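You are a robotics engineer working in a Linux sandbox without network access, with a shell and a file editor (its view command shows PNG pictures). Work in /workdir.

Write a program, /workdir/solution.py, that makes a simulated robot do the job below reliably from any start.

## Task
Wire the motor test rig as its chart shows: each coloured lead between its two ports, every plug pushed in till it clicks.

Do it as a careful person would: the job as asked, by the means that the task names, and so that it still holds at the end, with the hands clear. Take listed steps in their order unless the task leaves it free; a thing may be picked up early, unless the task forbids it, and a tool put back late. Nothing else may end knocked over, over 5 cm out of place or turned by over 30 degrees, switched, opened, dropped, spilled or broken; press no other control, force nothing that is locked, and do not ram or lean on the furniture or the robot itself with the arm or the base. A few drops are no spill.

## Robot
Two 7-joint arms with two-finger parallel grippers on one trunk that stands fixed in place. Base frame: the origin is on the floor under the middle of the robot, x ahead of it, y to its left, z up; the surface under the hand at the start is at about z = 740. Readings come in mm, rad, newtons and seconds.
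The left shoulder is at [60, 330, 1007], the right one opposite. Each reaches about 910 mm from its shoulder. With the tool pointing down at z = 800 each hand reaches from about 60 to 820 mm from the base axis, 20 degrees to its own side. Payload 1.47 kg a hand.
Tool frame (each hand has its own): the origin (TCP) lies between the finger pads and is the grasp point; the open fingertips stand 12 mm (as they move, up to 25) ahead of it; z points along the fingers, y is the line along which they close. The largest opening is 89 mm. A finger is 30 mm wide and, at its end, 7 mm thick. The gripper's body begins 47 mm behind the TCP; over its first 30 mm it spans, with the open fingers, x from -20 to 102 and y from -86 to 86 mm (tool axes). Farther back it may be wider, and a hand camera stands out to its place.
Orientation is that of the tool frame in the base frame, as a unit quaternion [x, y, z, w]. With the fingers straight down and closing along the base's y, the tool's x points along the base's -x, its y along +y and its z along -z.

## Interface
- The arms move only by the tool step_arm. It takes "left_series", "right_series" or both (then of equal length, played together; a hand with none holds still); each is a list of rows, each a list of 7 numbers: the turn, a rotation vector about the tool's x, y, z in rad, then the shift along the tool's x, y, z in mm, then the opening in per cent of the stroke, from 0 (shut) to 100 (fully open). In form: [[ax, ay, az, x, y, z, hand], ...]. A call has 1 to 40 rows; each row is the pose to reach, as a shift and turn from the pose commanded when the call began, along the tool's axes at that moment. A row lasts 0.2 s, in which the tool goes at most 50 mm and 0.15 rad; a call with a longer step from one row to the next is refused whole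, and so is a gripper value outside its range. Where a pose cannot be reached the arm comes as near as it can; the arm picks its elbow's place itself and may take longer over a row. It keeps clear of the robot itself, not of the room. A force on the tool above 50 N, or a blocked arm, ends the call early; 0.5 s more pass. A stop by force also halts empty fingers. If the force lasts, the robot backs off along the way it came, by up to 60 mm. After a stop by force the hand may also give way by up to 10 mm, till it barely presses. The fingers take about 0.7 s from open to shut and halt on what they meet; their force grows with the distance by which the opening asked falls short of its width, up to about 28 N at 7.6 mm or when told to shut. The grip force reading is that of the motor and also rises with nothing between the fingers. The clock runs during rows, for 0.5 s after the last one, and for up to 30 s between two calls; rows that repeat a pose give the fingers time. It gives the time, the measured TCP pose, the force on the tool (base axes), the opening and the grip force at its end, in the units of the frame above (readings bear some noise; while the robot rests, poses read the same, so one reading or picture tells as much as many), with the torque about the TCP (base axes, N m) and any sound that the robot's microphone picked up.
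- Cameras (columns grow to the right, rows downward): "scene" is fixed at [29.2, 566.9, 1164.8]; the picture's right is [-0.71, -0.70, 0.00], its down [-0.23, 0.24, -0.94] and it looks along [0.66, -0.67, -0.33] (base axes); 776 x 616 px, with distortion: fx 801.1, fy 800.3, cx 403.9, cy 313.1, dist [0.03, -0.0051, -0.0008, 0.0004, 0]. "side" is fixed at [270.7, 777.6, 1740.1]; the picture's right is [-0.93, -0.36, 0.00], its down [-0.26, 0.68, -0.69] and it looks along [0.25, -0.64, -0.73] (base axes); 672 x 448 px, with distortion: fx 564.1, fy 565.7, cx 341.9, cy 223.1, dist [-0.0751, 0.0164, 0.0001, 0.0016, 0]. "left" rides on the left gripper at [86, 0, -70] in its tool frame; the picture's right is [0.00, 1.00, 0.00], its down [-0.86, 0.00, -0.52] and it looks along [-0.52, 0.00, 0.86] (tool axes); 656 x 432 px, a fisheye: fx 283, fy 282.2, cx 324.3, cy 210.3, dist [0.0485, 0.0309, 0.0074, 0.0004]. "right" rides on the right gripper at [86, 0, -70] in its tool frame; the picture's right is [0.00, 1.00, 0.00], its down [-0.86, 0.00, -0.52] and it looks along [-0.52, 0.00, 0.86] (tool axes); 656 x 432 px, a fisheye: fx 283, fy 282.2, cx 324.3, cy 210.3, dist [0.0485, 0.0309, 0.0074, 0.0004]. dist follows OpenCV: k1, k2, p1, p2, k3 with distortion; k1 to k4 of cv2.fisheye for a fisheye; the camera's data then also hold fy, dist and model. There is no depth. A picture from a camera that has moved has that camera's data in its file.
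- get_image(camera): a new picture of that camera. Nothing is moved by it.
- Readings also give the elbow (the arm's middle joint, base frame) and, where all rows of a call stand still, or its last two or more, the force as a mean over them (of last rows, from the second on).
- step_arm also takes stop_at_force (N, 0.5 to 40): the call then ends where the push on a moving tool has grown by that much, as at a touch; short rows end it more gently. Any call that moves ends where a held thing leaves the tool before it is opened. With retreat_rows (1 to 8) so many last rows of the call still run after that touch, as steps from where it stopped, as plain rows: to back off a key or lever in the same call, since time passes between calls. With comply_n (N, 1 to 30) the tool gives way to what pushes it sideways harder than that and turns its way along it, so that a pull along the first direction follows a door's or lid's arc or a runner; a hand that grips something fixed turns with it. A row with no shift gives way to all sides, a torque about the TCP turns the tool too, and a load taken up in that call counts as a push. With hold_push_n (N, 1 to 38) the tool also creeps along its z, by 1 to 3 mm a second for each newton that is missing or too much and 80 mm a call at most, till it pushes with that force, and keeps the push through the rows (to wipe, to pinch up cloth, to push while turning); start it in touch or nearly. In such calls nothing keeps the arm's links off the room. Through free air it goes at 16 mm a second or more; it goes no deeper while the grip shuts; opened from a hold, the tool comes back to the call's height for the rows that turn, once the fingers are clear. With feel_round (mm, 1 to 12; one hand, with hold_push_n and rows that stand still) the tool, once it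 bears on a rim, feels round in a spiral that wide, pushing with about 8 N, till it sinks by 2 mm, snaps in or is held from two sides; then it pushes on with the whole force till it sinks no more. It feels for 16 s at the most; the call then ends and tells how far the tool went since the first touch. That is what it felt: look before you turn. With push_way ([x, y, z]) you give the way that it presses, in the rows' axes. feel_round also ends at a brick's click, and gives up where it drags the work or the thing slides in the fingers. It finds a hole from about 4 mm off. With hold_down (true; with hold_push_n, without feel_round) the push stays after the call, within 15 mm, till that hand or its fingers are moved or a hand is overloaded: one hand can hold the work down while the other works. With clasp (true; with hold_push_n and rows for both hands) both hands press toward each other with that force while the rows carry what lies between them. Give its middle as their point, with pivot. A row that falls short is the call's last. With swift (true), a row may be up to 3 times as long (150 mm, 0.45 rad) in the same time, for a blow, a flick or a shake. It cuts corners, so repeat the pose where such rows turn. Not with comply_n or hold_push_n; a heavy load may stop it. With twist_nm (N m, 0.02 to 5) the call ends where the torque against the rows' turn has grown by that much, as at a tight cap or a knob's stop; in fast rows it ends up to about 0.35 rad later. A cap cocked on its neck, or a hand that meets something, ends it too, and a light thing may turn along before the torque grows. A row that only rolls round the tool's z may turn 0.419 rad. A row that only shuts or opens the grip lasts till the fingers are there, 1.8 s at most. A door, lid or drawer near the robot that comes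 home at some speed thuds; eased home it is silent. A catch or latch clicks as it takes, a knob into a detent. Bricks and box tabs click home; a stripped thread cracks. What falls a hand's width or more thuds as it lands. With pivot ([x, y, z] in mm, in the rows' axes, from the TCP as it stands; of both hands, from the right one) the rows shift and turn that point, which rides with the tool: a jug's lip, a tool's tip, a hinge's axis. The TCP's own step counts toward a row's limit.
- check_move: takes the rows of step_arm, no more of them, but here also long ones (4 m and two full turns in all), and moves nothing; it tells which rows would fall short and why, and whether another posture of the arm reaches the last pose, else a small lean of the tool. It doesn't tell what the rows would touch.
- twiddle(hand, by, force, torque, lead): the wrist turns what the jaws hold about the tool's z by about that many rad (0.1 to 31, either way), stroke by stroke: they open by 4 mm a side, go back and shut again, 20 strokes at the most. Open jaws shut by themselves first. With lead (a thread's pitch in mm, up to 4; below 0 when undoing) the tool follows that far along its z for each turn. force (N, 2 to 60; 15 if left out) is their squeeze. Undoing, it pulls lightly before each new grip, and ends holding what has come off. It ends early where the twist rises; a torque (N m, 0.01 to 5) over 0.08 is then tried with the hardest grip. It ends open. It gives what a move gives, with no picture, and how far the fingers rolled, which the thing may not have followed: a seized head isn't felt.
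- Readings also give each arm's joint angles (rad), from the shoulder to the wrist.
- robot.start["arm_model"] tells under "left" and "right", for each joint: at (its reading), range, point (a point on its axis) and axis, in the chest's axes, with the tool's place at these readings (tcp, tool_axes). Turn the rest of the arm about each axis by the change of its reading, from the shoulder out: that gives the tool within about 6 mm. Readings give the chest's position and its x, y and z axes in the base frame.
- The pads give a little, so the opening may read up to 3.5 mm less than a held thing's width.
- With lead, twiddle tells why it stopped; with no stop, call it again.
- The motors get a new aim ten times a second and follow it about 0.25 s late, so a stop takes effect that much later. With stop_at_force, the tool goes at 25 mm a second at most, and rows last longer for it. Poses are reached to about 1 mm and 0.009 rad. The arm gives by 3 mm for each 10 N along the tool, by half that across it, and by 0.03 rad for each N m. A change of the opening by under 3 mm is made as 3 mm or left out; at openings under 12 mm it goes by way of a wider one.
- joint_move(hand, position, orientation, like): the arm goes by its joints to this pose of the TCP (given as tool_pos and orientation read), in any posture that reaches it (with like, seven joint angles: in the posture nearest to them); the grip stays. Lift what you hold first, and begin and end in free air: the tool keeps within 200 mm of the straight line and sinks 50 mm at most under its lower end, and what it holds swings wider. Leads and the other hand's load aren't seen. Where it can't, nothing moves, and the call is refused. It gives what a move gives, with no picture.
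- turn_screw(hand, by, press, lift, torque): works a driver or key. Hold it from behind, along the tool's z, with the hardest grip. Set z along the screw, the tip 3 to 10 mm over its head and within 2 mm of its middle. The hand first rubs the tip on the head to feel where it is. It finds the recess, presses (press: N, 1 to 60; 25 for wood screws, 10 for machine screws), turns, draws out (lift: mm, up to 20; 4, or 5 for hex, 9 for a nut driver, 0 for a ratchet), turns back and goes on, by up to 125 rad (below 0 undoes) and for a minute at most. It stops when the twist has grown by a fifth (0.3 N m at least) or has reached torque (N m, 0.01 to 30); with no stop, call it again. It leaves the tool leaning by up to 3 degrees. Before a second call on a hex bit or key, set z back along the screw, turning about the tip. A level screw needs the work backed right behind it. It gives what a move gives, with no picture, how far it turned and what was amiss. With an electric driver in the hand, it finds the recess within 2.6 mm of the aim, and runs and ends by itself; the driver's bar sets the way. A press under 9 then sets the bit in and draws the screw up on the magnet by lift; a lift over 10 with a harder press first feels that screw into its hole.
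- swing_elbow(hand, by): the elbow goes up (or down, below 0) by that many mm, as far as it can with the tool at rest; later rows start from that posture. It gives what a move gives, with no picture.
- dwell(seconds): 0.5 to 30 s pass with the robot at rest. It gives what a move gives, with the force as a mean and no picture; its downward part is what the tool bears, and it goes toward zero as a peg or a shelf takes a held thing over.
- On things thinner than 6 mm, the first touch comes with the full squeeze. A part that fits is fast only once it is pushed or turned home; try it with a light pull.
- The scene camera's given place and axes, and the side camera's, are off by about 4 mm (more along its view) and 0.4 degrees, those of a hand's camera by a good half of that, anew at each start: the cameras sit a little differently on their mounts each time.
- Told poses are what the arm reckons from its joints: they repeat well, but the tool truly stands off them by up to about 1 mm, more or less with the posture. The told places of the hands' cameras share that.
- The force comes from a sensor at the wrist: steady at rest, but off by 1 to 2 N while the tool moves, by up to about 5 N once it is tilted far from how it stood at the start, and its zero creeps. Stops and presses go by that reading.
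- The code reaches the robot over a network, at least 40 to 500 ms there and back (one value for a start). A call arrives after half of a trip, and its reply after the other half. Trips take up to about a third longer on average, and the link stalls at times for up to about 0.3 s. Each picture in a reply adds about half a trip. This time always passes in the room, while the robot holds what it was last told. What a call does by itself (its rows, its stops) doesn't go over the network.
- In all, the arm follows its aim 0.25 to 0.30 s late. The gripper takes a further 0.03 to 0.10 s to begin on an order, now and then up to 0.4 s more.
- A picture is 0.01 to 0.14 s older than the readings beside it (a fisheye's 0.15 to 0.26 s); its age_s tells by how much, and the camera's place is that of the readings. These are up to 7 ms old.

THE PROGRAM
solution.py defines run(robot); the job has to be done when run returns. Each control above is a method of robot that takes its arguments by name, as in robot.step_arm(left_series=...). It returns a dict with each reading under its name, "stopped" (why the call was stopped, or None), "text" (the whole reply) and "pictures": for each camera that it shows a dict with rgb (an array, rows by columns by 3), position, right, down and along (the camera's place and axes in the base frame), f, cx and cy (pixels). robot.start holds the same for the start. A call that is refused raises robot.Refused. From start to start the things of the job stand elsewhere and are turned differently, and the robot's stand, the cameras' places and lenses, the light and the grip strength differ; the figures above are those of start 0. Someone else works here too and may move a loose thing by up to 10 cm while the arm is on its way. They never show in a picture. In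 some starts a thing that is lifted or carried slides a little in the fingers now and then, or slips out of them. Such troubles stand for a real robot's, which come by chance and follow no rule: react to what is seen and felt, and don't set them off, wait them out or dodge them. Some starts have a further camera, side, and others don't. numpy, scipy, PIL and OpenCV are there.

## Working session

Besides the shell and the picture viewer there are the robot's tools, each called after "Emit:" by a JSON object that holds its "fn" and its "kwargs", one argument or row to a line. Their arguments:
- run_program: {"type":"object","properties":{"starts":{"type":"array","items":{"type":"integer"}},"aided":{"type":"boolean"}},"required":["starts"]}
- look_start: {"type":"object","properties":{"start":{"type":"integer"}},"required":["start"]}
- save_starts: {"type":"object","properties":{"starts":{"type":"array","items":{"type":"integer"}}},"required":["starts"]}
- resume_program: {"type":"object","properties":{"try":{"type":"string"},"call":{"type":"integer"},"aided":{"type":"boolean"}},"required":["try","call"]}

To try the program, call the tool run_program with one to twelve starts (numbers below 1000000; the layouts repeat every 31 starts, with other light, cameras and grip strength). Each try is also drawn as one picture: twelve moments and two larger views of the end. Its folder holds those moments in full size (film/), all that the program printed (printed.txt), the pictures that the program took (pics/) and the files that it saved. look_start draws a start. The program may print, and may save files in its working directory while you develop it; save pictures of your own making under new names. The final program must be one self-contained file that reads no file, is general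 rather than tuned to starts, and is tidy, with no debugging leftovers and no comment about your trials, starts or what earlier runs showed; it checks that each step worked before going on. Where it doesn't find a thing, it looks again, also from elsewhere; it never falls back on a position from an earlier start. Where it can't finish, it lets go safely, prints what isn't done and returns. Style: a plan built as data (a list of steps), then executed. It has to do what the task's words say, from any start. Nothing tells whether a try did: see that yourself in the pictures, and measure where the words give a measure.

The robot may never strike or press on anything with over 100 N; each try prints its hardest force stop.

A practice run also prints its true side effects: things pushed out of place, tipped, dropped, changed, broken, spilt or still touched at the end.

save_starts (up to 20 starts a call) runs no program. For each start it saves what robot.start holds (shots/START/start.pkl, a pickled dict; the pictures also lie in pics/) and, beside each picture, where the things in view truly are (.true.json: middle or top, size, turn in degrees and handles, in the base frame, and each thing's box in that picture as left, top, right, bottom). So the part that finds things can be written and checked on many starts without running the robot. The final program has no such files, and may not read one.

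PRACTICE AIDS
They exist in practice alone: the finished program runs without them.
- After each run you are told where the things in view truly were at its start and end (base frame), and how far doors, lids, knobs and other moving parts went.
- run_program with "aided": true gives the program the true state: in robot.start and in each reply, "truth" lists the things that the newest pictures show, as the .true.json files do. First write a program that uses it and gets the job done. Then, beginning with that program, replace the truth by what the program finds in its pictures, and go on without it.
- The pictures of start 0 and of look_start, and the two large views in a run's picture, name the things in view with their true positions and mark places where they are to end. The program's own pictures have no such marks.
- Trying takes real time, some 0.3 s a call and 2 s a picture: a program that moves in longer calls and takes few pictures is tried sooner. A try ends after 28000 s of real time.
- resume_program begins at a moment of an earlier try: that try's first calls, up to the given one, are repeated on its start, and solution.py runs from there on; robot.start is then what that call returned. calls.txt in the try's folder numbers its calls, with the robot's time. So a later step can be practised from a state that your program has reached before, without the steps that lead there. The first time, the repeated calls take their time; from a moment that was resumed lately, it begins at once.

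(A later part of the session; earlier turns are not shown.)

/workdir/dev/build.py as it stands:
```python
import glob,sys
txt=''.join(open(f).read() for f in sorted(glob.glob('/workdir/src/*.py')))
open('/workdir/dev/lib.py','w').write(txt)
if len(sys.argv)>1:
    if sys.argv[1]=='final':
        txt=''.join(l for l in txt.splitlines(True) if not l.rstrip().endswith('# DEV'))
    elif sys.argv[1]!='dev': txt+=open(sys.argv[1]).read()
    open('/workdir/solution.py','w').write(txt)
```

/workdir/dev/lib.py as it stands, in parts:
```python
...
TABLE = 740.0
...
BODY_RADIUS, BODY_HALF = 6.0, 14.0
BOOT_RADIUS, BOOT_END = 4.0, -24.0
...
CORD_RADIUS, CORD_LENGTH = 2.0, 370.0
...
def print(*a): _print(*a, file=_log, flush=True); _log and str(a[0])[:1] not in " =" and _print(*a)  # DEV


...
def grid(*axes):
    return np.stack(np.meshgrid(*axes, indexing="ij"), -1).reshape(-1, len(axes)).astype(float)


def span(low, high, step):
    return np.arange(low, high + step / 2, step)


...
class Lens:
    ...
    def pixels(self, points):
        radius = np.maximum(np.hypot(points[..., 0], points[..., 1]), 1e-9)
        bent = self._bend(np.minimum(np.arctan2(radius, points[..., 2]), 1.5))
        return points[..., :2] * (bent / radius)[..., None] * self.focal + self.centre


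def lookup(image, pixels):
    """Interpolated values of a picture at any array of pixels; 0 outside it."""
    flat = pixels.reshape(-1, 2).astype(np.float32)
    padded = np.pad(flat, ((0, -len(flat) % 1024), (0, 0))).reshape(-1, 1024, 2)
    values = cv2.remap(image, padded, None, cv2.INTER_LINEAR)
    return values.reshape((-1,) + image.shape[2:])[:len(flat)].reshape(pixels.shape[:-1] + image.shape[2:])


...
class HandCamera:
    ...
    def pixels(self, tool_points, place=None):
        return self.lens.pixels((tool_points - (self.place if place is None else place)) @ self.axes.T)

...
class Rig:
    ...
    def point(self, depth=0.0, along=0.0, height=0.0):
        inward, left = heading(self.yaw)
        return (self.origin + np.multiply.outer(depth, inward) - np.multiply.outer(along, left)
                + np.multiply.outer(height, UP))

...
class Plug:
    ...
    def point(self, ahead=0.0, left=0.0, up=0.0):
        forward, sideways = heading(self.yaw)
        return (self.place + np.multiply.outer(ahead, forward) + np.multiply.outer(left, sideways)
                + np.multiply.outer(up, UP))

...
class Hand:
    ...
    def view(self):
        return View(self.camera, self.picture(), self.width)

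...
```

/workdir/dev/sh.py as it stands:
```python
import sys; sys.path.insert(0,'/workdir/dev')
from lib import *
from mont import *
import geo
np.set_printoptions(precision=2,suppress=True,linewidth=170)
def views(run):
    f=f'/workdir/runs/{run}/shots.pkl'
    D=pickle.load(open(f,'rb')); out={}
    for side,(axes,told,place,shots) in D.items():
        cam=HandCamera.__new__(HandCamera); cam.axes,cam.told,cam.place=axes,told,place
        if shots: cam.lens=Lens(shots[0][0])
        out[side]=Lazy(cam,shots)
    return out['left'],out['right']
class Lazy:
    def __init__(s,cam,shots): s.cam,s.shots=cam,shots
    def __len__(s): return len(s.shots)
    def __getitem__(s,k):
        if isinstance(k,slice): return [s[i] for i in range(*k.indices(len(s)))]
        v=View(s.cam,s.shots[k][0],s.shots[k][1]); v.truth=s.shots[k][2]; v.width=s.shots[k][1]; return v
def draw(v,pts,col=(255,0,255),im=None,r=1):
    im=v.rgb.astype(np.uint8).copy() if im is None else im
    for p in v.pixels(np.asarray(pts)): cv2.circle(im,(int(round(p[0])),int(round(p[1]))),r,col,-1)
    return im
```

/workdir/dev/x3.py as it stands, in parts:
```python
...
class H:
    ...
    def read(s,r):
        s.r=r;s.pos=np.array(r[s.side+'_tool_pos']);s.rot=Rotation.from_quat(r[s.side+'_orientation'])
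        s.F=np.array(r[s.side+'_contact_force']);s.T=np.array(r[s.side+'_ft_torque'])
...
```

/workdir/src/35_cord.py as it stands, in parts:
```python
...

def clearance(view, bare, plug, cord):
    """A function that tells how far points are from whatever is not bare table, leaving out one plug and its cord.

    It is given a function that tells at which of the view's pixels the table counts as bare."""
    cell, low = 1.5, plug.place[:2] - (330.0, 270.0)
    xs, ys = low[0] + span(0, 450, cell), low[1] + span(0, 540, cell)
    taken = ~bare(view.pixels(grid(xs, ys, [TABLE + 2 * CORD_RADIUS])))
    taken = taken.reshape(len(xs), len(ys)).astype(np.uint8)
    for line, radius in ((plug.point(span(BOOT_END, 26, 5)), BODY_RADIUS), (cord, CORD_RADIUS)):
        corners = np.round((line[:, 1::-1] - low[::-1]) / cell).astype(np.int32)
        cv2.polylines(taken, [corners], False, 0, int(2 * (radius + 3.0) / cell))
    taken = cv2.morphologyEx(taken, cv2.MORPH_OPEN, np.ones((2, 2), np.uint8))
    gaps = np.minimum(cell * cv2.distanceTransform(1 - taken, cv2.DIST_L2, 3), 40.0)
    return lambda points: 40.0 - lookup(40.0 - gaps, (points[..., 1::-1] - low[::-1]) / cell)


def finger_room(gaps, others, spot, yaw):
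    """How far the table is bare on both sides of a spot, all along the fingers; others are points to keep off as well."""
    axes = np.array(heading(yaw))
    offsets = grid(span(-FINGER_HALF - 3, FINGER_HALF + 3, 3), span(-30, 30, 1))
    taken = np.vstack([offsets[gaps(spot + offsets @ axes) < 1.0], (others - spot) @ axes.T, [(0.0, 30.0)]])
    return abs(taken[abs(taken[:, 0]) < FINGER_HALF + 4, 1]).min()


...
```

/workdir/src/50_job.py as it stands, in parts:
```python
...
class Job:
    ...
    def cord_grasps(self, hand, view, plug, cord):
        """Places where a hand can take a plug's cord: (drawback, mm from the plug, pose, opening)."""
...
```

```bash
cd /workdir; cat src/50_job.py
```

```text
# ---------------------------------------------------------------- the job
def table_pose(place, yaw, lean):
    """The pose over a place in which the fingertips just touch the table."""
    tilt = np.radians(lean)
    return np.r_[place[:2], TABLE + tip_ahead(20.0) * np.cos(tilt) + FINGER_HALF * np.sin(tilt)], grip_rotation(yaw, lean)


def plug_pose(plug):
    return table_pose(plug.point(-GRIP_BACK), plug.yaw, LEAN)


def port_pose(rig, port, colour, gap):
    """The pose that holds a plug with the tip of its pin this far from a port."""
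    place = rig.point(-gap - PIN_LENGTH[colour] - BODY_HALF - GRIP_BACK, PORT_ALONG[port])
    return shifted(table_pose(place, rig.yaw, LEAN), UP * (PORT_HEIGHT - BODY_RADIUS))


def times_near(place, places, within=12.0):
    return sum(np.linalg.norm((place - other)[:2]) < within for other in places)


class Job:
    """What is known of the bench, and the steps of the work."""

    def __init__(self, robot):
        self.left, self.right = self.hands = Hand(robot, "left"), Hand(robot, "right")
        self.start_pictures = robot.start["pictures"]
        self.rig = self.chart = self.order = None
        self.chart_views, self.overviews = [], []
        self.loose = {colour: [] for colour in COLOURS}
        self.standing, self.seated, self.home_gaps = {}, set(), {}
        self.tugged, self.tried = {colour: [] for colour in COLOURS}, []

    # ------------------------------------------------------------ moving about
    def other(self, hand):
        return self.right if hand is self.left else self.left

    def park(self, hand):
        if hand.rest is not None and np.linalg.norm(hand.pos - hand.rest[0]) > 10.0:
            hand.fly(hand.rest)

    def bring(self, hand, pose):
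        """Take the other hand out of the way and this one to a pose in free air."""
        self.park(self.other(hand))
        hand.fly(pose)

    def nearer_first(self, place):
        return sorted(self.hands, key=lambda hand: -hand.chain.outward * place[1])

    def clear(self, pose, opening):
        """Whether the hand keeps off the rig and the plugs that stand in it."""
        depth, along, height = self.rig.local(hand_points(pose, opening)).T
        solids = SOLIDS + tuple((BOOT_END - BODY_HALF - 4, PORT_ALONG[port] - 10, PORT_ALONG[port] + 10, 9)
                                for port in self.standing)
        return not any(((depth > front) & (along > first) & (along < last) & (height < top)).any()
                       for front, first, last, top in solids)

    def let_go(self):
        """Open any hand that is down at the work or shut, and raise it."""
        for hand in self.hands:
            if hand.opening < 20.0:
                hand.move(opening=20.0, rest=1)
            if hand.pos[2] < CARRY_HEIGHT - 5.0:
                hand.move(raised(shifted(hand.aim, np.array([-3.0, 0.0, 0.0])), LOOK_HEIGHT), step=20.0)
            if hand.opening < STROKE - 2.0:
                back = min(0.0, self.rig.origin[0] - 60.0 - hand.pos[0])
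                hand.move(shifted(hand.aim, np.array([back, 0.0, 8.0])), opening=STROKE)

    # ------------------------------------------------------------ looking
    def find_rig(self):
        """Find the rig roughly, from where the hands start or else from further places."""
        views = []
        for hand in self.hands:
            hand.camera.calibrate([self.start_pictures[hand.side]])
            views.append(View(hand.camera, self.start_pictures[hand.side], hand.width))
        self.rig = find_boxes(views)
        for y in (180.0, 60.0, 280.0):
            if self.rig is None:
                self.left.fly(self.left.facing_rig(np.array([540.0, y, 940.0]), 20.0))
                views.append(self.left.view())
                self.rig = find_boxes(views[2:])
        if self.rig is None:
            raise Trouble("the rig is nowhere to be seen")
        wall = self.right.chain.wall = self.rig.point(along=WALL_ALONG)[1]
        self.left.rest = np.array([500.0, 330.0, REST_HEIGHT]), grip_rotation(0.0)
        self.right.rest = np.array([500.0, max(wall + 195.0, -360.0), REST_HEIGHT]), grip_rotation(0.0)

    def survey(self, side):
        """Measure the ports as one hand sees them, and take its pictures of the chart and the leads."""
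        hand, alongs = (self.left, (180.0, 50.0)) if side == "left" else (self.right, (284.0, 414.0))
        pictures = []

        def snap(pose):
            self.bring(hand, pose)
            pictures.append(hand.picture())

        snap(hand.facing_rig(self.rig.point(-85.0, alongs[0], 185.0), 48.0))
        for depth, along, height in ((-165, alongs[0], 150), (-122, alongs[0], 58), (-122, alongs[1], 58), (-165, alongs[1], 150)):
            snap((self.rig.point(depth, along, height), grip_rotation(0.0, 20.0)))
        hand.camera.calibrate(pictures)
        views = [View(hand.camera, picture, hand.width) for picture in pictures]
        hand.rig = find_ports(views[1:], self.rig)
        for along in (np.mean(alongs), alongs[0]):
            if hand.rig is None:
                self.bring(hand, hand.facing_rig(self.rig.point(-85.0, along, 95.0), 28.0))
                views.append(hand.view())
                hand.rig = find_ports(views[5:], self.rig)
        if hand.rig is None:
            raise Trouble("the %s hand does not see the ports" % side)
        self.chart_views.append(views[0])
        self.overviews += [views[1], views[4]]

    def study(self):
        """Read the chart, find the leads and settle their order."""
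        self.rig = Rig((self.left.rig.origin + self.right.rig.origin) / 2, (self.left.rig.yaw + self.right.rig.yaw) / 2)
        self.chart = read_chart(self.chart_views, self.rig)
        for hand, along in ((self.right, 350.0), (self.left, 110.0), (self.left, 220.0)):
            if self.chart is None:
                self.bring(hand, hand.facing_rig(self.rig.point(-70.0, along, 195.0), 45.0))
                self.chart_views.append(hand.view())
                self.chart = read_chart(self.chart_views, self.rig)
        if self.chart is None:
            raise Trouble("the chart cannot be read")
        for colour in COLOURS:
            self.note_plugs(self.overviews, colour)
        self.order = best_order(self.overviews, self.rig, self.chart, self.loose)
        print(' ', self.order)  # DEV

    def note_plugs(self, views, colour):
        """Bring what is known of a lead's loose plugs up to date."""
        found = find_plugs(views, self.rig, colour)
        for port, view in itertools.product(self.standing, views):
            ray = self.rig.point(-BODY_HALF, PORT_ALONG[port]) - view.origin
            shadow = view.origin + ray * (LYING - view.origin[2]) / ray[2]
            found = [plug for plug in found if self.standing[port] != colour or np.linalg.norm(plug.place - shadow) > 14.0]
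        for plug in found:
            view = min(views, key=lambda view: np.linalg.norm(view.origin - plug.place))
            plug.room = side_room(view, plug) if plug.match > 0.42 else COVERED
        unseen = []
        for plug in self.loose[colour]:
            shown, _ = colours_at(views, plug.point(*grid(span(-12, 12, 4), span(-4, 4, 2)).T), [colour])
            if all(np.linalg.norm(plug.place - other.place) > 25.0 for other in found):
                if colours_at(views, plug.point(span(-40, 40, 20)), [])[1].min() < 0.5:
                    unseen.append(plug)
                elif shown[colour].mean() > 0.3:
                    unseen.append(Plug(colour, plug.place, plug.yaw, room=COVERED))
        self.loose[colour] = (found + unseen)[:2 - list(self.standing.values()).count(colour)]
        print("  see", [str(p) + " r%.0f" % p.room for p in found], "unseen", len(unseen))  # DEV

    def search(self, colour):
        """Look the bench over from several places till a loose plug of this colour shows."""
        alongs = [np.mean(PORT_ALONG[list(self.chart[colour])]), 230.0, 70.0, 390.0, -60.0, 500.0]
        for depth, along in itertools.product((-90.0, -220.0, -30.0), alongs):
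            place = self.rig.point(depth, along)
            for hand in self.nearer_first(place)[:1]:
                if hand.chain.allows(hand.above(place, 880.0)):
                    self.bring(hand, hand.above(place, 880.0))
                    self.note_plugs([hand.view()], colour)
            if self.loose[colour]:
                return
        raise Trouble("no loose %s plug is to be seen" % colour)

    def look_at_ports(self, hand, ports):
        """See from above which plugs stand in these ports; the gap that each leaves to its box."""
        self.bring(hand, hand.above(hand.rig.point(-25.0, np.mean(PORT_ALONG[list(ports)]))))
        view, gaps = hand.view(), {}
        for port in ports:
            colour = next(colour for colour in COLOURS if port in self.chart[colour])
            plug = plug_in_port(view, hand.rig, port, colour)
            if plug is None:
                self.standing.pop(port, None)
                self.seated.discard(port)
                self.home_gaps.pop(port, None)
            else:
                self.standing[port] = colour
                gaps[port] = -BODY_HALF - hand.rig.local(plug.place)[0]
        return view, gaps

    # ------------------------------------------------------------ choosing
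    def can_wire(self, hand, plug, port):
        """Whether a hand can take a plug as it lies to a port."""
        grasp, ready = plug_pose(plug), port_pose(hand.rig, port, plug.colour, 5.0)
        home = port_pose(hand.rig, port, plug.colour, -PIN_LENGTH[plug.colour] - 4.0)
        return self.clear(grasp, 24.0) and hand.chain.allows(
            raised(grasp, CARRY_HEIGHT), grasp, raised(grasp, CARRY_HEIGHT), raised(ready, CARRY_HEIGHT), ready, home)

    def hand_for(self, plug, port):
        middle = (plug.place + 2 * self.rig.point(along=PORT_ALONG[port])) / 3
        return next((hand for hand in self.nearer_first(middle) if self.can_wire(hand, plug, port)), None)

    def pairs(self, colour):
        """The loose plugs with their ports, left to left and right to right, first the side that the lead moves to."""
        plugs = sorted(self.loose[colour], key=lambda plug: -plug.place[1])
        ports = [port for port in self.chart[colour] if port not in self.standing]
        offsets = [self.rig.local(plug.place)[1] for plug in plugs]
        if len(plugs) < 2:
            return [(plug, min(ports, key=lambda port: abs(PORT_ALONG[port] - offsets[0]))) for plug in plugs]

        def drawback(end):
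            crossing = (PORT_ALONG[ports[end]] - offsets[1 - end]) * (1, -1)[end]
            hindered = plugs[end].room < PLUG_ROOM or self.hand_for(plugs[end], ports[end]) is None
            return 0.1 * crossing + 100.0 * (crossing > -15.0) + 50.0 * hindered

        return [(plugs[end], ports[end]) for end in sorted((0, 1), key=drawback)]

    def cord_grasps(self, hand, view, plug, cord):
        """Places where a hand can take a plug's cord: (drawback, mm from the plug, pose, opening)."""
        line = np.vstack([plug.point(np.array([-16.0, -20.0])), cord])
        gaps = clearance(view, lambda pixels: lookup(view.seen - view.maps["thing"], pixels) > 0.45, plug, cord)
        for index in range(4, len(line) - 4, 2):
            spot, toward = line[index - 3:index + 4].mean(0), line[index - 4] - line[index + 4]
            yaw = np.degrees(np.arctan2(toward[1], toward[0]))
            room = finger_room(gaps, line[abs(np.arange(len(line)) - index) > 8], spot, yaw)
            opening = np.clip(room - FINGER_THICK + BOOT_RADIUS, 13.0, 22.0)
            drawback = (1.5 * index + 60.0 * max(0.0, CORD_ROOM - room) - 5.0 * min(room, 22.0)
                        + 250.0 * times_near(spot, self.tugged[plug.colour]))
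            for turn in sorted((yaw, yaw + 180.0), key=lambda turn: abs(wrap(turn))):
                pose = table_pose(spot, turn, 0.0)
                if self.clear(pose, opening) and hand.chain.allows(raised(pose, LOOK_HEIGHT), pose):
                    yield drawback, 4.0 * (index - 2), pose, opening
                    break

    def plan_tug(self, hand, view, plug, port):
        """Where to take a plug's cord and where to draw it, so that the plug comes to lie free and in reach."""
        cord = trace_cord([view], plug, 230.0)
        wired = sum((view.maps[colour] for colour in set(self.standing.values()) - {plug.colour}), 0.0 * view.seen)
        off_things = clearance(view, lambda pixels: lookup(view.maps["thing"], pixels) < 0.55, plug, cord)
        off_wired = clearance(view, lambda pixels: lookup(wired, pixels) < 0.4, plug, cord)
        wanted = 20.0 + 25.0 * min(len(self.tugged[plug.colour]), 3)
        shifts = grid(span(-260, 60, 10), span(-180, 180, 10), [0])
        options = []
        for drawback, length, grasp, opening in self.cord_grasps(hand, view, plug, cord):
            spot = np.r_[grasp[0][:2], LYING]
            places, axes = dragged(plug, spot, length, shifts)
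            depth, along, _ = self.rig.local(places).T
            moved = np.linalg.norm(places - plug.place, axis=1)
            possible = (moved > 12.0) & (depth < -55.0) & (depth > -330.0) & (along > -90.0) & (along < PORT_ALONG[-1] + 110.0)
            possible &= self.rig.local(spot + shifts)[:, 1] > -130.0
            for other in set(self.chart[plug.colour]) & set(self.standing):
                anchor = self.rig.point(BOOT_END - BODY_HALF, PORT_ALONG[other])
                possible &= np.linalg.norm(spot + shifts - anchor, axis=1) < CORD_LENGTH - length - 40.0
            doubt = min(0.1 * length, 10.0)
            gaps = off_things(places[:, None] + axes[:, None] * np.linspace(-26, 20 + 2 * doubt, 9)[:, None]).min(1)
            passing = off_wired(spot + shifts[:, None] * np.linspace(0.1, 1.0, 24)[:, None]).min(1)
            cost = (drawback + np.linalg.norm(shifts * (0.6, 1.0, 0.0), axis=1) + 3.0 * np.maximum(wanted - moved, 0.0)
                    + 14.0 * np.maximum(25.0 + doubt - gaps, 0.0) + 60.0 * (1.0 - axes @ heading(plug.yaw)[0])
                    + 500.0 * ramp(passing, 12.0, 4.0))
            for k in [k for k in np.argsort(cost) if possible[k]][:40]:
                landed = Plug(plug.colour, places[k], np.degrees(np.arctan2(axes[k, 1], axes[k, 0])))
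                landed.note = "at %d open %.0f move %s gap %.0f pass %.0f cost %.0f" % (length, opening, shifts[k, :2], gaps[k], passing[k], cost[k])  # DEV
                options.append((cost[k], grasp, opening, shifted(grasp, shifts[k]), landed))
        for _, grasp, opening, end, landed in sorted(options, key=lambda option: option[0])[:300]:
            if self.clear(end, 20.0) and self.hand_for(landed, port) and hand.chain.allows(grasp, end):
                print("  tug", landed.note, "to", landed)  # DEV
                return hand, grasp, opening, end, landed
        return None

    # ------------------------------------------------------------ handling
    def touch_down(self, hand, pose):
        """Lower the fingertips from just above the plugs onto the table; how far above it they stop."""
        hand.move(*(shifted(pose, height * UP) for height in (12, 9, 6, 4, 2.5, 1.5, 0.5, -0.5, -1.5)), stop_at_force=3.0)
        return hand.pos[2] - pose[0][2]

    def reach_down(self, hand, pose, opening):
        """Go down with narrow fingers, part the hanging cords by opening them, and go on to the table."""
        self.bring(hand, raised(pose, LOOK_HEIGHT))
        low = shifted(pose, 15.0 * UP)
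        hand.move(raised(pose, LOOK_HEIGHT - 20.0), opening=12.5, rest=3)
        if not (hand.move(shifted(low, 8.0 * UP), low, step=15.0) and hand.move(opening=opening)):
            return np.inf
        return self.touch_down(hand, pose)

    def tug(self, hand, view, plug, port):
        """Draw a plug out into the open by its cord."""
        plan = self.plan_tug(hand, view, plug, port) or self.plan_tug(self.other(hand), view, plug, port)
        self.tugged[plug.colour].append(plan[1][0] if plan else plug.place)
        if plan is None:
            self.tried.clear()
            raise Trouble("there is no way to draw the %s free" % plug)
        hand, grasp, opening, end, landed = plan
        if self.reach_down(hand, grasp, opening) > 12.0:
            raise Trouble("something is in the way of the %s cord" % plug.colour)
        hand.move(opening=0.0, rest=1)
        if not hand.move(shifted(grasp, 14.0 * UP), step=5.0, rest=1) or hand.width < 1.0:
            raise Trouble("the fingers did not close on the %s cord" % plug.colour)
        hand.idle = hand.force
        drawn = hand.move(shifted(end, 14.0 * UP), shifted(end, 4.0 * UP), step=5.0, stop_at_force=4.0)
        share = np.linalg.norm((hand.pos - grasp[0])[:2]) / np.linalg.norm(end[0] - grasp[0])
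        if share > 0.6:
            plug.place, plug.yaw = landed.place, landed.yaw
        if not drawn or np.linalg.norm(hand.force - hand.idle) > 2.0:
            # Something has caught: slacken it, or it would cling to the rising fingers.
            hand.move(shifted(hand.aim, min(share * np.linalg.norm(end[0] - grasp[0]), 35.0) * unit(grasp[0] - end[0])), step=8.0)
        self.let_go()

    def pick(self, hand, plug):
        """Take a plug off the table by its body."""
        grasp = plug_pose(plug)
        if self.reach_down(hand, grasp, np.clip(plug.room - FINGER_THICK + BODY_RADIUS, 16.0, 24.0)) > 2.0:
            self.tried.append(plug.place)
            raise Trouble("the fingers met something beside the %s" % plug)
        if not hand.grip(2 * BODY_RADIUS):
            raise Trouble("the fingers did not close on the %s" % plug)
        hand.view()  # DEV
        lifted = shifted(grasp, 14.0 * UP - 8.0 * heading(plug.yaw)[0])
        if not hand.move(lifted, raised(lifted, CARRY_HEIGHT), step=12.0):
            raise Trouble("the %s plug did not come along" % plug.colour)

    def lay_down(self, hand, plug):
        """Put the held plug on the table as given."""
        grasp = plug_pose(plug)
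        if hand.move(raised(hand.aim, CARRY_HEIGHT), raised(grasp, CARRY_HEIGHT), shifted(grasp, 20.0 * UP), step=20.0):
            self.touch_down(hand, shifted(grasp, 2.0 * UP))
        self.let_go()

    def enter(self, hand, port, colour):
        """Set the held plug's pin against its port and push; True once it sinks in."""
        ready, inward = port_pose(hand.rig, port, colour, 8.0), heading(hand.rig.yaw)[0]
        pin = hand.rig.point(along=PORT_ALONG[port]) - port_pose(hand.rig, port, colour, 0.0)[0]
        way, tip = ready[1].inv().apply([inward, pin]).tolist()
        for feel in (None, 4.0, 7.0):
            if not hand.move(shifted(ready, 14.0 * UP * (feel is None)), ready, step=12.0, rest=1):
                raise Trouble("the %s plug was lost before its port" % colour)
            hand.touch(18.0)
            touched = hand.pos
            if feel:
                hand.move(rest=6, hold_push_n=10.0, feel_round=feel, push_way=way, pivot=tip)
            hand.press(PROBE)
            print("  enter", feel, "touch %.1f sank %.1f" % ((touched - ready[0]) @ inward - 8, (hand.pos - touched) @ inward))  # DEV
            if hand.clicks or (hand.pos - touched) @ inward > 1.2 or (hand.pos - ready[0]) @ inward > 14.5:
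                return True
            hand.ease()
        return False

    def press_by_boot(self, hand, colour, gap):
        """Push harder than a grip on its body allows on a plug that stands between the fingers, this far from its box.

        The fingers feel for the box, take the drooping boot, lift it level and bear on the body's shoulder."""
        inward = heading(hand.rig.yaw)[0]
        hand.move(opening=18.0, rest=1)
        hand.touch(25.0)
        boot = hand.pos - (2 * BODY_HALF + gap + 1.0) * inward - 8.0 * UP
        for back in (0.0, 5.0):
            hand.move((boot - back * inward, grip_rotation(hand.rig.yaw)), step=10.0, rest=1)
            hand.idle = hand.force
            if hand.grip(2 * BOOT_RADIUS):
                hand.move(shifted(hand.aim, UP * 17.0 / max(PIN_LENGTH[colour] - gap, 4.0)), step=1.5, rest=1)
                hand.press(HARD, line=hand.pos)
                hand.ease()
                return
            hand.move(opening=18.0, rest=1)

    def confirm(self, hand, port):
        """Let go of a plug in its port and see that it stays there; it is home if it has clicked."""
        colour = next(colour for colour in COLOURS if port in self.chart[colour])
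        self.let_go()
        view, gaps = self.look_at_ports(hand, [port])
        self.note_plugs([view], colour)
        if port not in gaps:
            raise Trouble("the %s plug did not stay in the %s port" % (colour, PORT_NAMES[port]))
        if hand.clicks:
            self.home_gaps[port] = hand, gaps[port]
        if not self.is_home(port, gaps[port]):
            raise Trouble("the %s plug did not click into the %s port" % (colour, PORT_NAMES[port]))
        self.seated.add(port)
        self.tugged[colour].clear()

    def is_home(self, port, gap):
        return port in self.home_gaps and gap < self.home_gaps[port][1] + 1.3

    def plug_in(self, hand, plug, port):
        """Take a loose plug to its port and push it home."""
        colour = plug.colour
        self.tried.append(plug.place)
        self.pick(hand, plug)
        self.loose[colour] = [other for other in self.loose[colour] if other is not plug]
        if not hand.move(raised(port_pose(hand.rig, port, colour, 25.0), CARRY_HEIGHT), step=20.0):
            raise Trouble("the %s plug was lost on its way" % colour)
        hand.view()  # DEV
        hand.clicks = 0
        if not self.enter(hand, port, colour):
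            if hand.move(port_pose(hand.rig, port, colour, 25.0), step=5.0):
                self.lay_down(hand, plug)
                self.loose[colour].append(plug)
            raise Trouble("the %s plug did not find the %s port" % (colour, PORT_NAMES[port]))
        hand.press(HARD)
        hand.ease()
        if not hand.clicks:
            self.press_by_boot(hand, colour, 4.5)
        self.confirm(hand, port)

    def push_home(self, port):
        """Push again on a plug that stands in its port but is not home."""
        colour, place = self.standing[port], self.rig.point(along=PORT_ALONG[port])
        hand = self.home_gaps[port][0] if port in self.home_gaps else self.nearer_first(place)[0]
        gap = self.look_at_ports(hand, [port])[1].get(port)
        if gap is None:
            return
        grasp = port_pose(hand.rig, port, colour, gap - PIN_LENGTH[colour])
        self.bring(hand, raised(grasp, LOOK_HEIGHT))
        hand.move(raised(grasp, CARRY_HEIGHT), opening=26.0, rest=3)
        if not hand.move(grasp, step=5.0, stop_at_force=4.0):
            raise Trouble("the fingers met something at the %s port" % PORT_NAMES[port])
        hand.clicks = 0
        self.press_by_boot(hand, colour, np.clip(gap + 1.0, 1.0, 8.0))
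        self.confirm(hand, port)

    def choose(self, colour):
        """Look straight down on the loose plug that is to go next: (hand, view, plug, port), or None if it is gone."""
        plug, port = self.pairs(colour)[0]
        for settled in (False, True):
            place = plug.point(-15.0)
            hands = [self.hand_for(plug, port)] + self.nearer_first(place)
            hand = next((hand for hand in hands if hand and hand.chain.allows(hand.above(place))), None)
            if hand is None:
                self.loose[colour].clear()
                raise Trouble("the %s is out of reach" % plug)
            self.bring(hand, hand.above(place))
            view = hand.view()
            self.note_plugs([view], colour)
            pairs = self.pairs(colour)
            if not pairs:
                return None
            plug, port = min(pairs, key=lambda pair: settled * np.linalg.norm(pair[0].place - place))
            print("  next", plug, "r%.0f" % plug.room, hand.side[0] + str(len(hand.shots) - 1), "port", port, "" if self.can_wire(hand, plug, port) else "unable")  # DEV
            if np.linalg.norm(plug.point(-15.0) - place) < 35.0 and (
                    self.can_wire(hand, plug, port) or not self.hand_for(plug, port)):
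                break
        return hand, view, plug, port

    def advance(self, colour):
        """Do the next thing that a lead needs."""
        for port in self.chart[colour]:
            if port in self.standing and port not in self.seated:
                return self.push_home(port)
        if not self.loose[colour]:
            self.search(colour)
        choice = self.choose(colour)
        if choice is None:
            return None
        hand, view, plug, port = choice
        roomy = plug.room >= PLUG_ROOM - 2.5 * len(self.tugged[colour])
        if roomy and times_near(plug.place, self.tried) < 2 and self.can_wire(hand, plug, port):
            return self.plug_in(hand, plug, port)
        return self.tug(hand, view, plug, port)

    def wire(self, colour):
        """Plug in both ends of a lead."""
        mishaps = 0
        for _ in range(24):
            if self.is_wired(colour) or mishaps > 6:
                break
            try:
                self.advance(colour)
            except Trouble as trouble:
                print("Trying again:", trouble)
                mishaps += 1
                self.let_go()
        if not self.is_wired(colour):
            raise Trouble("the %s lead is not in yet" % colour)

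    def inspect(self):
        """See that every plug still stands as deep in its port as when it was pushed home."""
        for hand in self.hands:
            waiting = sorted(port for port in self.seated if self.home_gaps[port][0] is hand)
            while waiting:
                ports = [port for port in waiting if PORT_ALONG[port] < PORT_ALONG[waiting[0]] + 105.0]
                waiting = waiting[len(ports):]
                for port, gap in self.look_at_ports(hand, ports)[1].items():
                    if not self.is_home(port, gap):
                        self.seated.discard(port)

    def withdraw(self):
        self.let_go()
        for hand in self.hands:
            self.park(hand)

    def is_wired(self, colour):
        return all(port in self.seated for port in self.chart[colour])

    def open_leads(self):
        return [colour for colour in self.order if not self.is_wired(colour)]


# ---------------------------------------------------------------- the plan
PREPARATION = [("find_rig",), ("survey", "left"), ("survey", "right"), ("study",)]
ROUNDS = 3


def wiring_plan(job):
    return [("wire", colour) for colour in job.open_leads()] + [("inspect",)]


def execute(job, plan, go_on=False):
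    """Carry out a list of steps; True if all of them worked."""
    worked = True
    for name, *arguments in plan:
        print("==", name, arguments)  # DEV
        try:
            getattr(job, name)(*arguments)
        except (Trouble, job.left.robot.Refused) as trouble:
            print("%s: %s" % (" ".join([name, *arguments]), trouble))
            worked = False
            if not go_on:
                break
    return worked


def run(robot):
    np.set_printoptions(precision=1, suppress=True, linewidth=170)  # DEV
    job = Job(robot)
    import atexit, pickle  # DEV
    try:  # DEV
        return work(job)  # DEV
    finally:  # DEV
        pickle.dump({h.side: (h.camera.axes, h.camera.told, h.camera.place, h.shots) for h in job.hands}, open("shots.pkl", "wb"))  # DEV
def work(job):  # DEV
    if not execute(job, PREPARATION):
        execute(job, [("withdraw",)])
        print("Not done: no lead is plugged in.")
        return
    for _ in range(ROUNDS):
        if job.open_leads():
            execute(job, wiring_plan(job), go_on=True)
    execute(job, [("withdraw",)])
    for colour in job.open_leads():
        print("Not done: the %s lead, from %s to %s." % (colour, *(PORT_NAMES[port] for port in job.chart[colour])))
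    if not job.open_leads():
        print("All five leads are plugged in as the chart shows.")
```

```bash
cd /workdir; python - <<'EOF'
import re
p='src/35_cord.py'; s=open(p).read()
old=s[s.index('def clearance('):s.index('def finger_room(')]
new='''def clearance(view, blocked, middle, own):
    """A function that tells how far points round a middle are from what is blocked in a view.

    The lines in own, each with its radius, are left out."""
    cell, low = 1.5, middle[:2] - (330.0, 270.0)
    xs, ys = low[0] + span(0, 450, cell), low[1] + span(0, 540, cell)
    taken = lookup(1.0 - blocked, view.pixels(grid(xs, ys, [TABLE + 2 * CORD_RADIUS]))) < 0.5
    taken = taken.reshape(len(xs), len(ys)).astype(np.uint8)
    for line, radius in own:
        corners = np.round((line[:, 1::-1] - low[::-1]) / cell).astype(np.int32)
        cv2.polylines(taken, [corners], False, 0, int(2 * (radius + 3.0) / cell))
    taken = cv2.morphologyEx(taken, cv2.MORPH_OPEN, np.ones((2, 2), np.uint8))
    gaps = cell * np.minimum(cv2.distanceTransform(1 - taken, cv2.DIST_L2, 3), 40.0 / cell)
    return lambda points: 40.0 - lookup(40.0 - gaps, (points[..., 1::-1] - low[::-1]) / cell)


'''
print(old)
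EOF
cat dev/c1.py
```

```text
def clearance(view, bare, plug, cord):
    """A function that tells how far points are from whatever is not bare table, leaving out one plug and its cord.

    It is given a function that tells at which of the view's pixels the table counts as bare."""
    cell, low = 1.5, plug.place[:2] - (330.0, 270.0)
    xs, ys = low[0] + span(0, 450, cell), low[1] + span(0, 540, cell)
    taken = ~bare(view.pixels(grid(xs, ys, [TABLE + 2 * CORD_RADIUS])))
    taken = taken.reshape(len(xs), len(ys)).astype(np.uint8)
    for line, radius in ((plug.point(span(BOOT_END, 26, 5)), BODY_RADIUS), (cord, CORD_RADIUS)):
        corners = np.round((line[:, 1::-1] - low[::-1]) / cell).astype(np.int32)
        cv2.polylines(taken, [corners], False, 0, int(2 * (radius + 3.0) / cell))
    taken = cv2.morphologyEx(taken, cv2.MORPH_OPEN, np.ones((2, 2), np.uint8))
    gaps = np.minimum(cell * cv2.distanceTransform(1 - taken, cv2.DIST_L2, 3), 40.0)
    return lambda points: 40.0 - lookup(40.0 - gaps, (points[..., 1::-1] - low[::-1]) / cell)



# offline check of tug plans on logged views
from sh import *
import sys,time,lib
lib.print=print
class Rb: pass
def job_for(s,y0,standing):
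    rb=Rb(); rb.start=load(s); lib.print=lambda *a:None
    j=Job(rb); j.rig=j.left.rig=j.right.rig=Rig(np.array([705,y0,778.]),0.); j.right.chain.wall=y0-695
    j.chart={'yellow':(0,1),'red':(2,4),'black':(3,6),'white':(5,9),'blue':(7,8)}
    j.standing={p:c for c in j.chart for p in j.chart[c] if p in standing}
    lib.print=print
    return j
ims=[]
ALL=set(range(10))
for run,s,y0,sh,col,st,pick in (('017_start19',19,205,'l25','red',ALL-{2,4},(666,221)),('017_start9',9,155,'l15','red',ALL-{2,4},(646,144)),('017_start2',2,205,'r33','white',ALL-{2,4,9},(644,-85)),('009_start19',19,205,'l19','red',ALL-{2,4},(666,221)),('009_start19',19,205,'l25','red',ALL-{2,4},(596,173)),('009_start2',2,205,'l17','red',ALL-{2,4},(635,195)),('009_start2',2,205,'l19','red',ALL-{2,4},(593,199)),
   ('009_start17',17,205,'l13','red',ALL-{2,4,3,6},(661,196)),('009_start21',21,205,'r25','white',ALL-{2,4,5},(597,85)),('009_start19',19,205,'r25','white',ALL-{2,4,5},(684,10)),('009_start25',25,205,'r5','black',{0,1},(548,-113)),('009_start9',9,155,'r40','white',ALL-{2,4,5},(627,-21))):
    j=job_for(s,y0,st); v=views(run)[sh[0]=='r'][int(sh[1:])]; hand=j.hands[sh[0]=='r']
    j.note_plugs([v],col); plug,port=min(j.pairs(col),key=lambda p:np.linalg.norm(p[0].place[:2]-pick))
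    t=time.time(); plan=j.plan_tug(hand,v,plug,port); print('t',time.time()-t)
    im=draw(v,trace_cord([v],plug,230.))
    if plan:
        _,g,o,e,l=plan
        im=draw(v,np.linspace(np.r_[g[0][:2],742],np.r_[e[0][:2],742],30),(0,255,255),im); im=draw(v,[np.r_[g[0][:2],742]],(0,255,255),im,4); im=draw(v,l.point(span(-24,24,3)),(255,255,255),im,2)
    ims.append(im[20:400,118:538])
save('/workdir/view/s.png',mont(ims,3))
```

```bash
cd /workdir; python - <<'EOF'
p='src/35_cord.py'; s=open(p).read()
old=s[s.index('def clearance('):s.index('def finger_room(')]
new='''def clearance(view, bare, plug, own):
    """A function that tells how far points round a plug are from where a view's map of bare table is low.

    The lines in own, each given with its radius, count as bare."""
    cell, low = 1.5, plug.place[:2] - (330.0, 270.0)
    xs, ys = low[0] + span(0, 450, cell), low[1] + span(0, 540, cell)
    taken = bare(view.pixels(grid(xs, ys, [TABLE + 2 * CORD_RADIUS]))) < 0.45
    taken = taken.reshape(len(xs), len(ys)).astype(np.uint8)
    for line, radius in own:
        corners = np.round((line[:, 1::-1] - low[::-1]) / cell).astype(np.int32)
        cv2.polylines(taken, [corners], False, 0, int(2 * (radius + 3.0) / cell))
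    taken = cv2.morphologyEx(taken, cv2.MORPH_OPEN, np.ones((2, 2), np.uint8))
    gaps = cell * np.minimum(cv2.distanceTransform(1 - taken, cv2.DIST_L2, 3), 40.0 / cell)
    return lambda points: 40.0 - lookup(40.0 - gaps, (points[..., 1::-1] - low[::-1]) / cell)


def surroundings(view, plug, cord, wired_colours):
    """Three functions that tell how far points are from the leads that are plugged in, from anything but this plug
    and its cord, and from either of these or what the view does not show."""
    lead = [(plug.point(span(BOOT_END, 26, 5)), BODY_RADIUS), (cord, CORD_RADIUS)]
    ends = [(plug.point(np.array(ends)), BOOT_RADIUS - 2.0) for ends in ((BOOT_END, -BODY_HALF), (BODY_HALF, 26.0))]
    wired = sum((view.maps[colour] for colour in wired_colours), 0.0 * view.seen)
    off_wired = clearance(view, lambda pixels: 0.85 - lookup(wired, pixels), plug, ends)
    off_things = clearance(view, lambda pixels: 1.0 - lookup(view.maps["thing"], pixels), plug, lead)
    off_unseen = clearance(view, lambda pixels: lookup(view.seen - view.maps["thing"], pixels), plug, lead)
    return off_wired, off_things, lambda points: np.minimum(off_wired(points), off_unseen(points))


'''
s=s.replace(old,new); open(p,'w').write(s)
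p='src/50_job.py'; s=open(p).read()
s=s.replace('''    def cord_grasps(self, hand, view, plug, cord):''','''    def cord_grasps(self, hand, plug, cord, gaps):''')
s=s.replace('''        gaps = clearance(view, lambda pixels: lookup(view.seen - view.maps["thing"], pixels) > 0.45, plug, cord)
''','')
old=s[s.index('        wired = sum((view.maps[colour]'):s.index('        wanted = 20.0')]
s=s.replace(old,'''        off_wired, off_things, off_all = surroundings(view, plug, cord, set(self.standing.values()) - {plug.colour})
''')
s=s.replace("self.cord_grasps(hand, view, plug, cord)","self.cord_grasps(hand, plug, cord, off_all)")
open(p,'w').write(s)
EOF
python dev/build.py dev; cd dev; python c1.py
```

```text
  see ['red plug at (666, 221, 746), yaw 17 m0.75 r10', 'red plug at (649, 274, 746), yaw 17 m0.69 r30'] unseen 0
  tug at 160 open 13 move [-230.   20.] gap 36 pass 28 cost 390 to red plug at (447, 200, 746), yaw 0 m0.00
t 0.3142120838165283
  see ['red plug at (646, 144, 746), yaw 24 m0.75 r10', 'red plug at (623, 196, 746), yaw 23 m0.70 r27'] unseen 0
  tug at 8 open 17 move [  0. -20.] gap 25 pass 22 cost -63 to red plug at (646, 124, 746), yaw 24 m0.00
t 0.30965256690979004
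  see ['white plug at (644, -85, 746), yaw 11 m0.74 r12'] unseen 0
  tug at 72 open 19 move [-120.  -50.] gap 32 pass 33 cost 10 to white plug at (521, -110, 746), yaw 16 m0.00
t 0.2912712097167969
  see ['red plug at (666, 221, 746), yaw 18 m0.76 r10', 'red plug at (650, 274, 746), yaw 18 m0.70 r30'] unseen 0
  tug at 160 open 13 move [-230.   20.] gap 35 pass 27 cost 390 to red plug at (447, 200, 746), yaw 0 m0.00
t 0.308518648147583
  see ['red plug at (600, 254, 746), yaw 13 m0.71 r30', 'red plug at (596, 173, 746), yaw 11 m0.38 r7'] unseen 0
  tug at 80 open 22 move [-150.    0.] gap 38 pass 30 cost 14 to red plug at (447, 164, 746), yaw 1 m0.00
t 0.30922913551330566
  see ['red plug at (635, 195, 746), yaw -1 m0.74 r10', 'red plug at (636, 251, 746), yaw -1 m0.72 r30'] unseen 0
  tug at 120 open 22 move [-190.   10.] gap 35 pass 27 cost 52 to red plug at (445, 202, 746), yaw -3 m0.00
t 0.32385945320129395
  see ['red plug at (610, 245, 746), yaw 9 m0.76 r30', 'red plug at (593, 199, 746), yaw 6 m0.30 r7'] unseen 0
  tug at 72 open 13 move [-140.    0.] gap 34 pass 13 cost 34 to red plug at (454, 187, 746), yaw 2 m0.00
t 0.3234736919403076
  see ['red plug at (661, 196, 746), yaw -1 m0.76 r10', 'red plug at (663, 251, 746), yaw -1 m0.73 r30'] unseen 0
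  tug at 136 open 22 move [-210.   20.] gap 36 pass 40 cost 72 to red plug at (451, 209, 746), yaw -5 m0.00
t 0.3068234920501709
  see ['white plug at (597, 85, 746), yaw 89 m0.72 r10'] unseen 0
  tug at 64 open 16 move [  40. -110.] gap 22 pass 12 cost 181 to white plug at (612, -28, 746), yaw 104 m0.00
t 0.3114323616027832
  see ['white plug at (684, 10, 746), yaw 50 m0.73 r24'] unseen 0
  tug at 48 open 22 move [-50. -20.] gap 40 pass 24 cost -52 to white plug at (647, -25, 746), yaw 38 m0.00
t 0.26883816719055176
  see ['black plug at (565, -166, 746), yaw 18 m0.54 r30', 'black plug at (548, -113, 746), yaw 17 m0.50 r14'] unseen 0
  tug at 64 open 22 move [-120.  -20.] gap 32 pass 40 cost -8 to black plug at (431, -143, 746), yaw 12 m0.00
t 0.2342512607574463
  see ['white plug at (627, -21, 746), yaw 46 m0.61 r10'] unseen 0
  tug at 16 open 13 move [-20.  10.] gap 30 pass 21 cost -55 to white plug at (607, -11, 746), yaw 46 m0.00
t 0.2878270149230957
```

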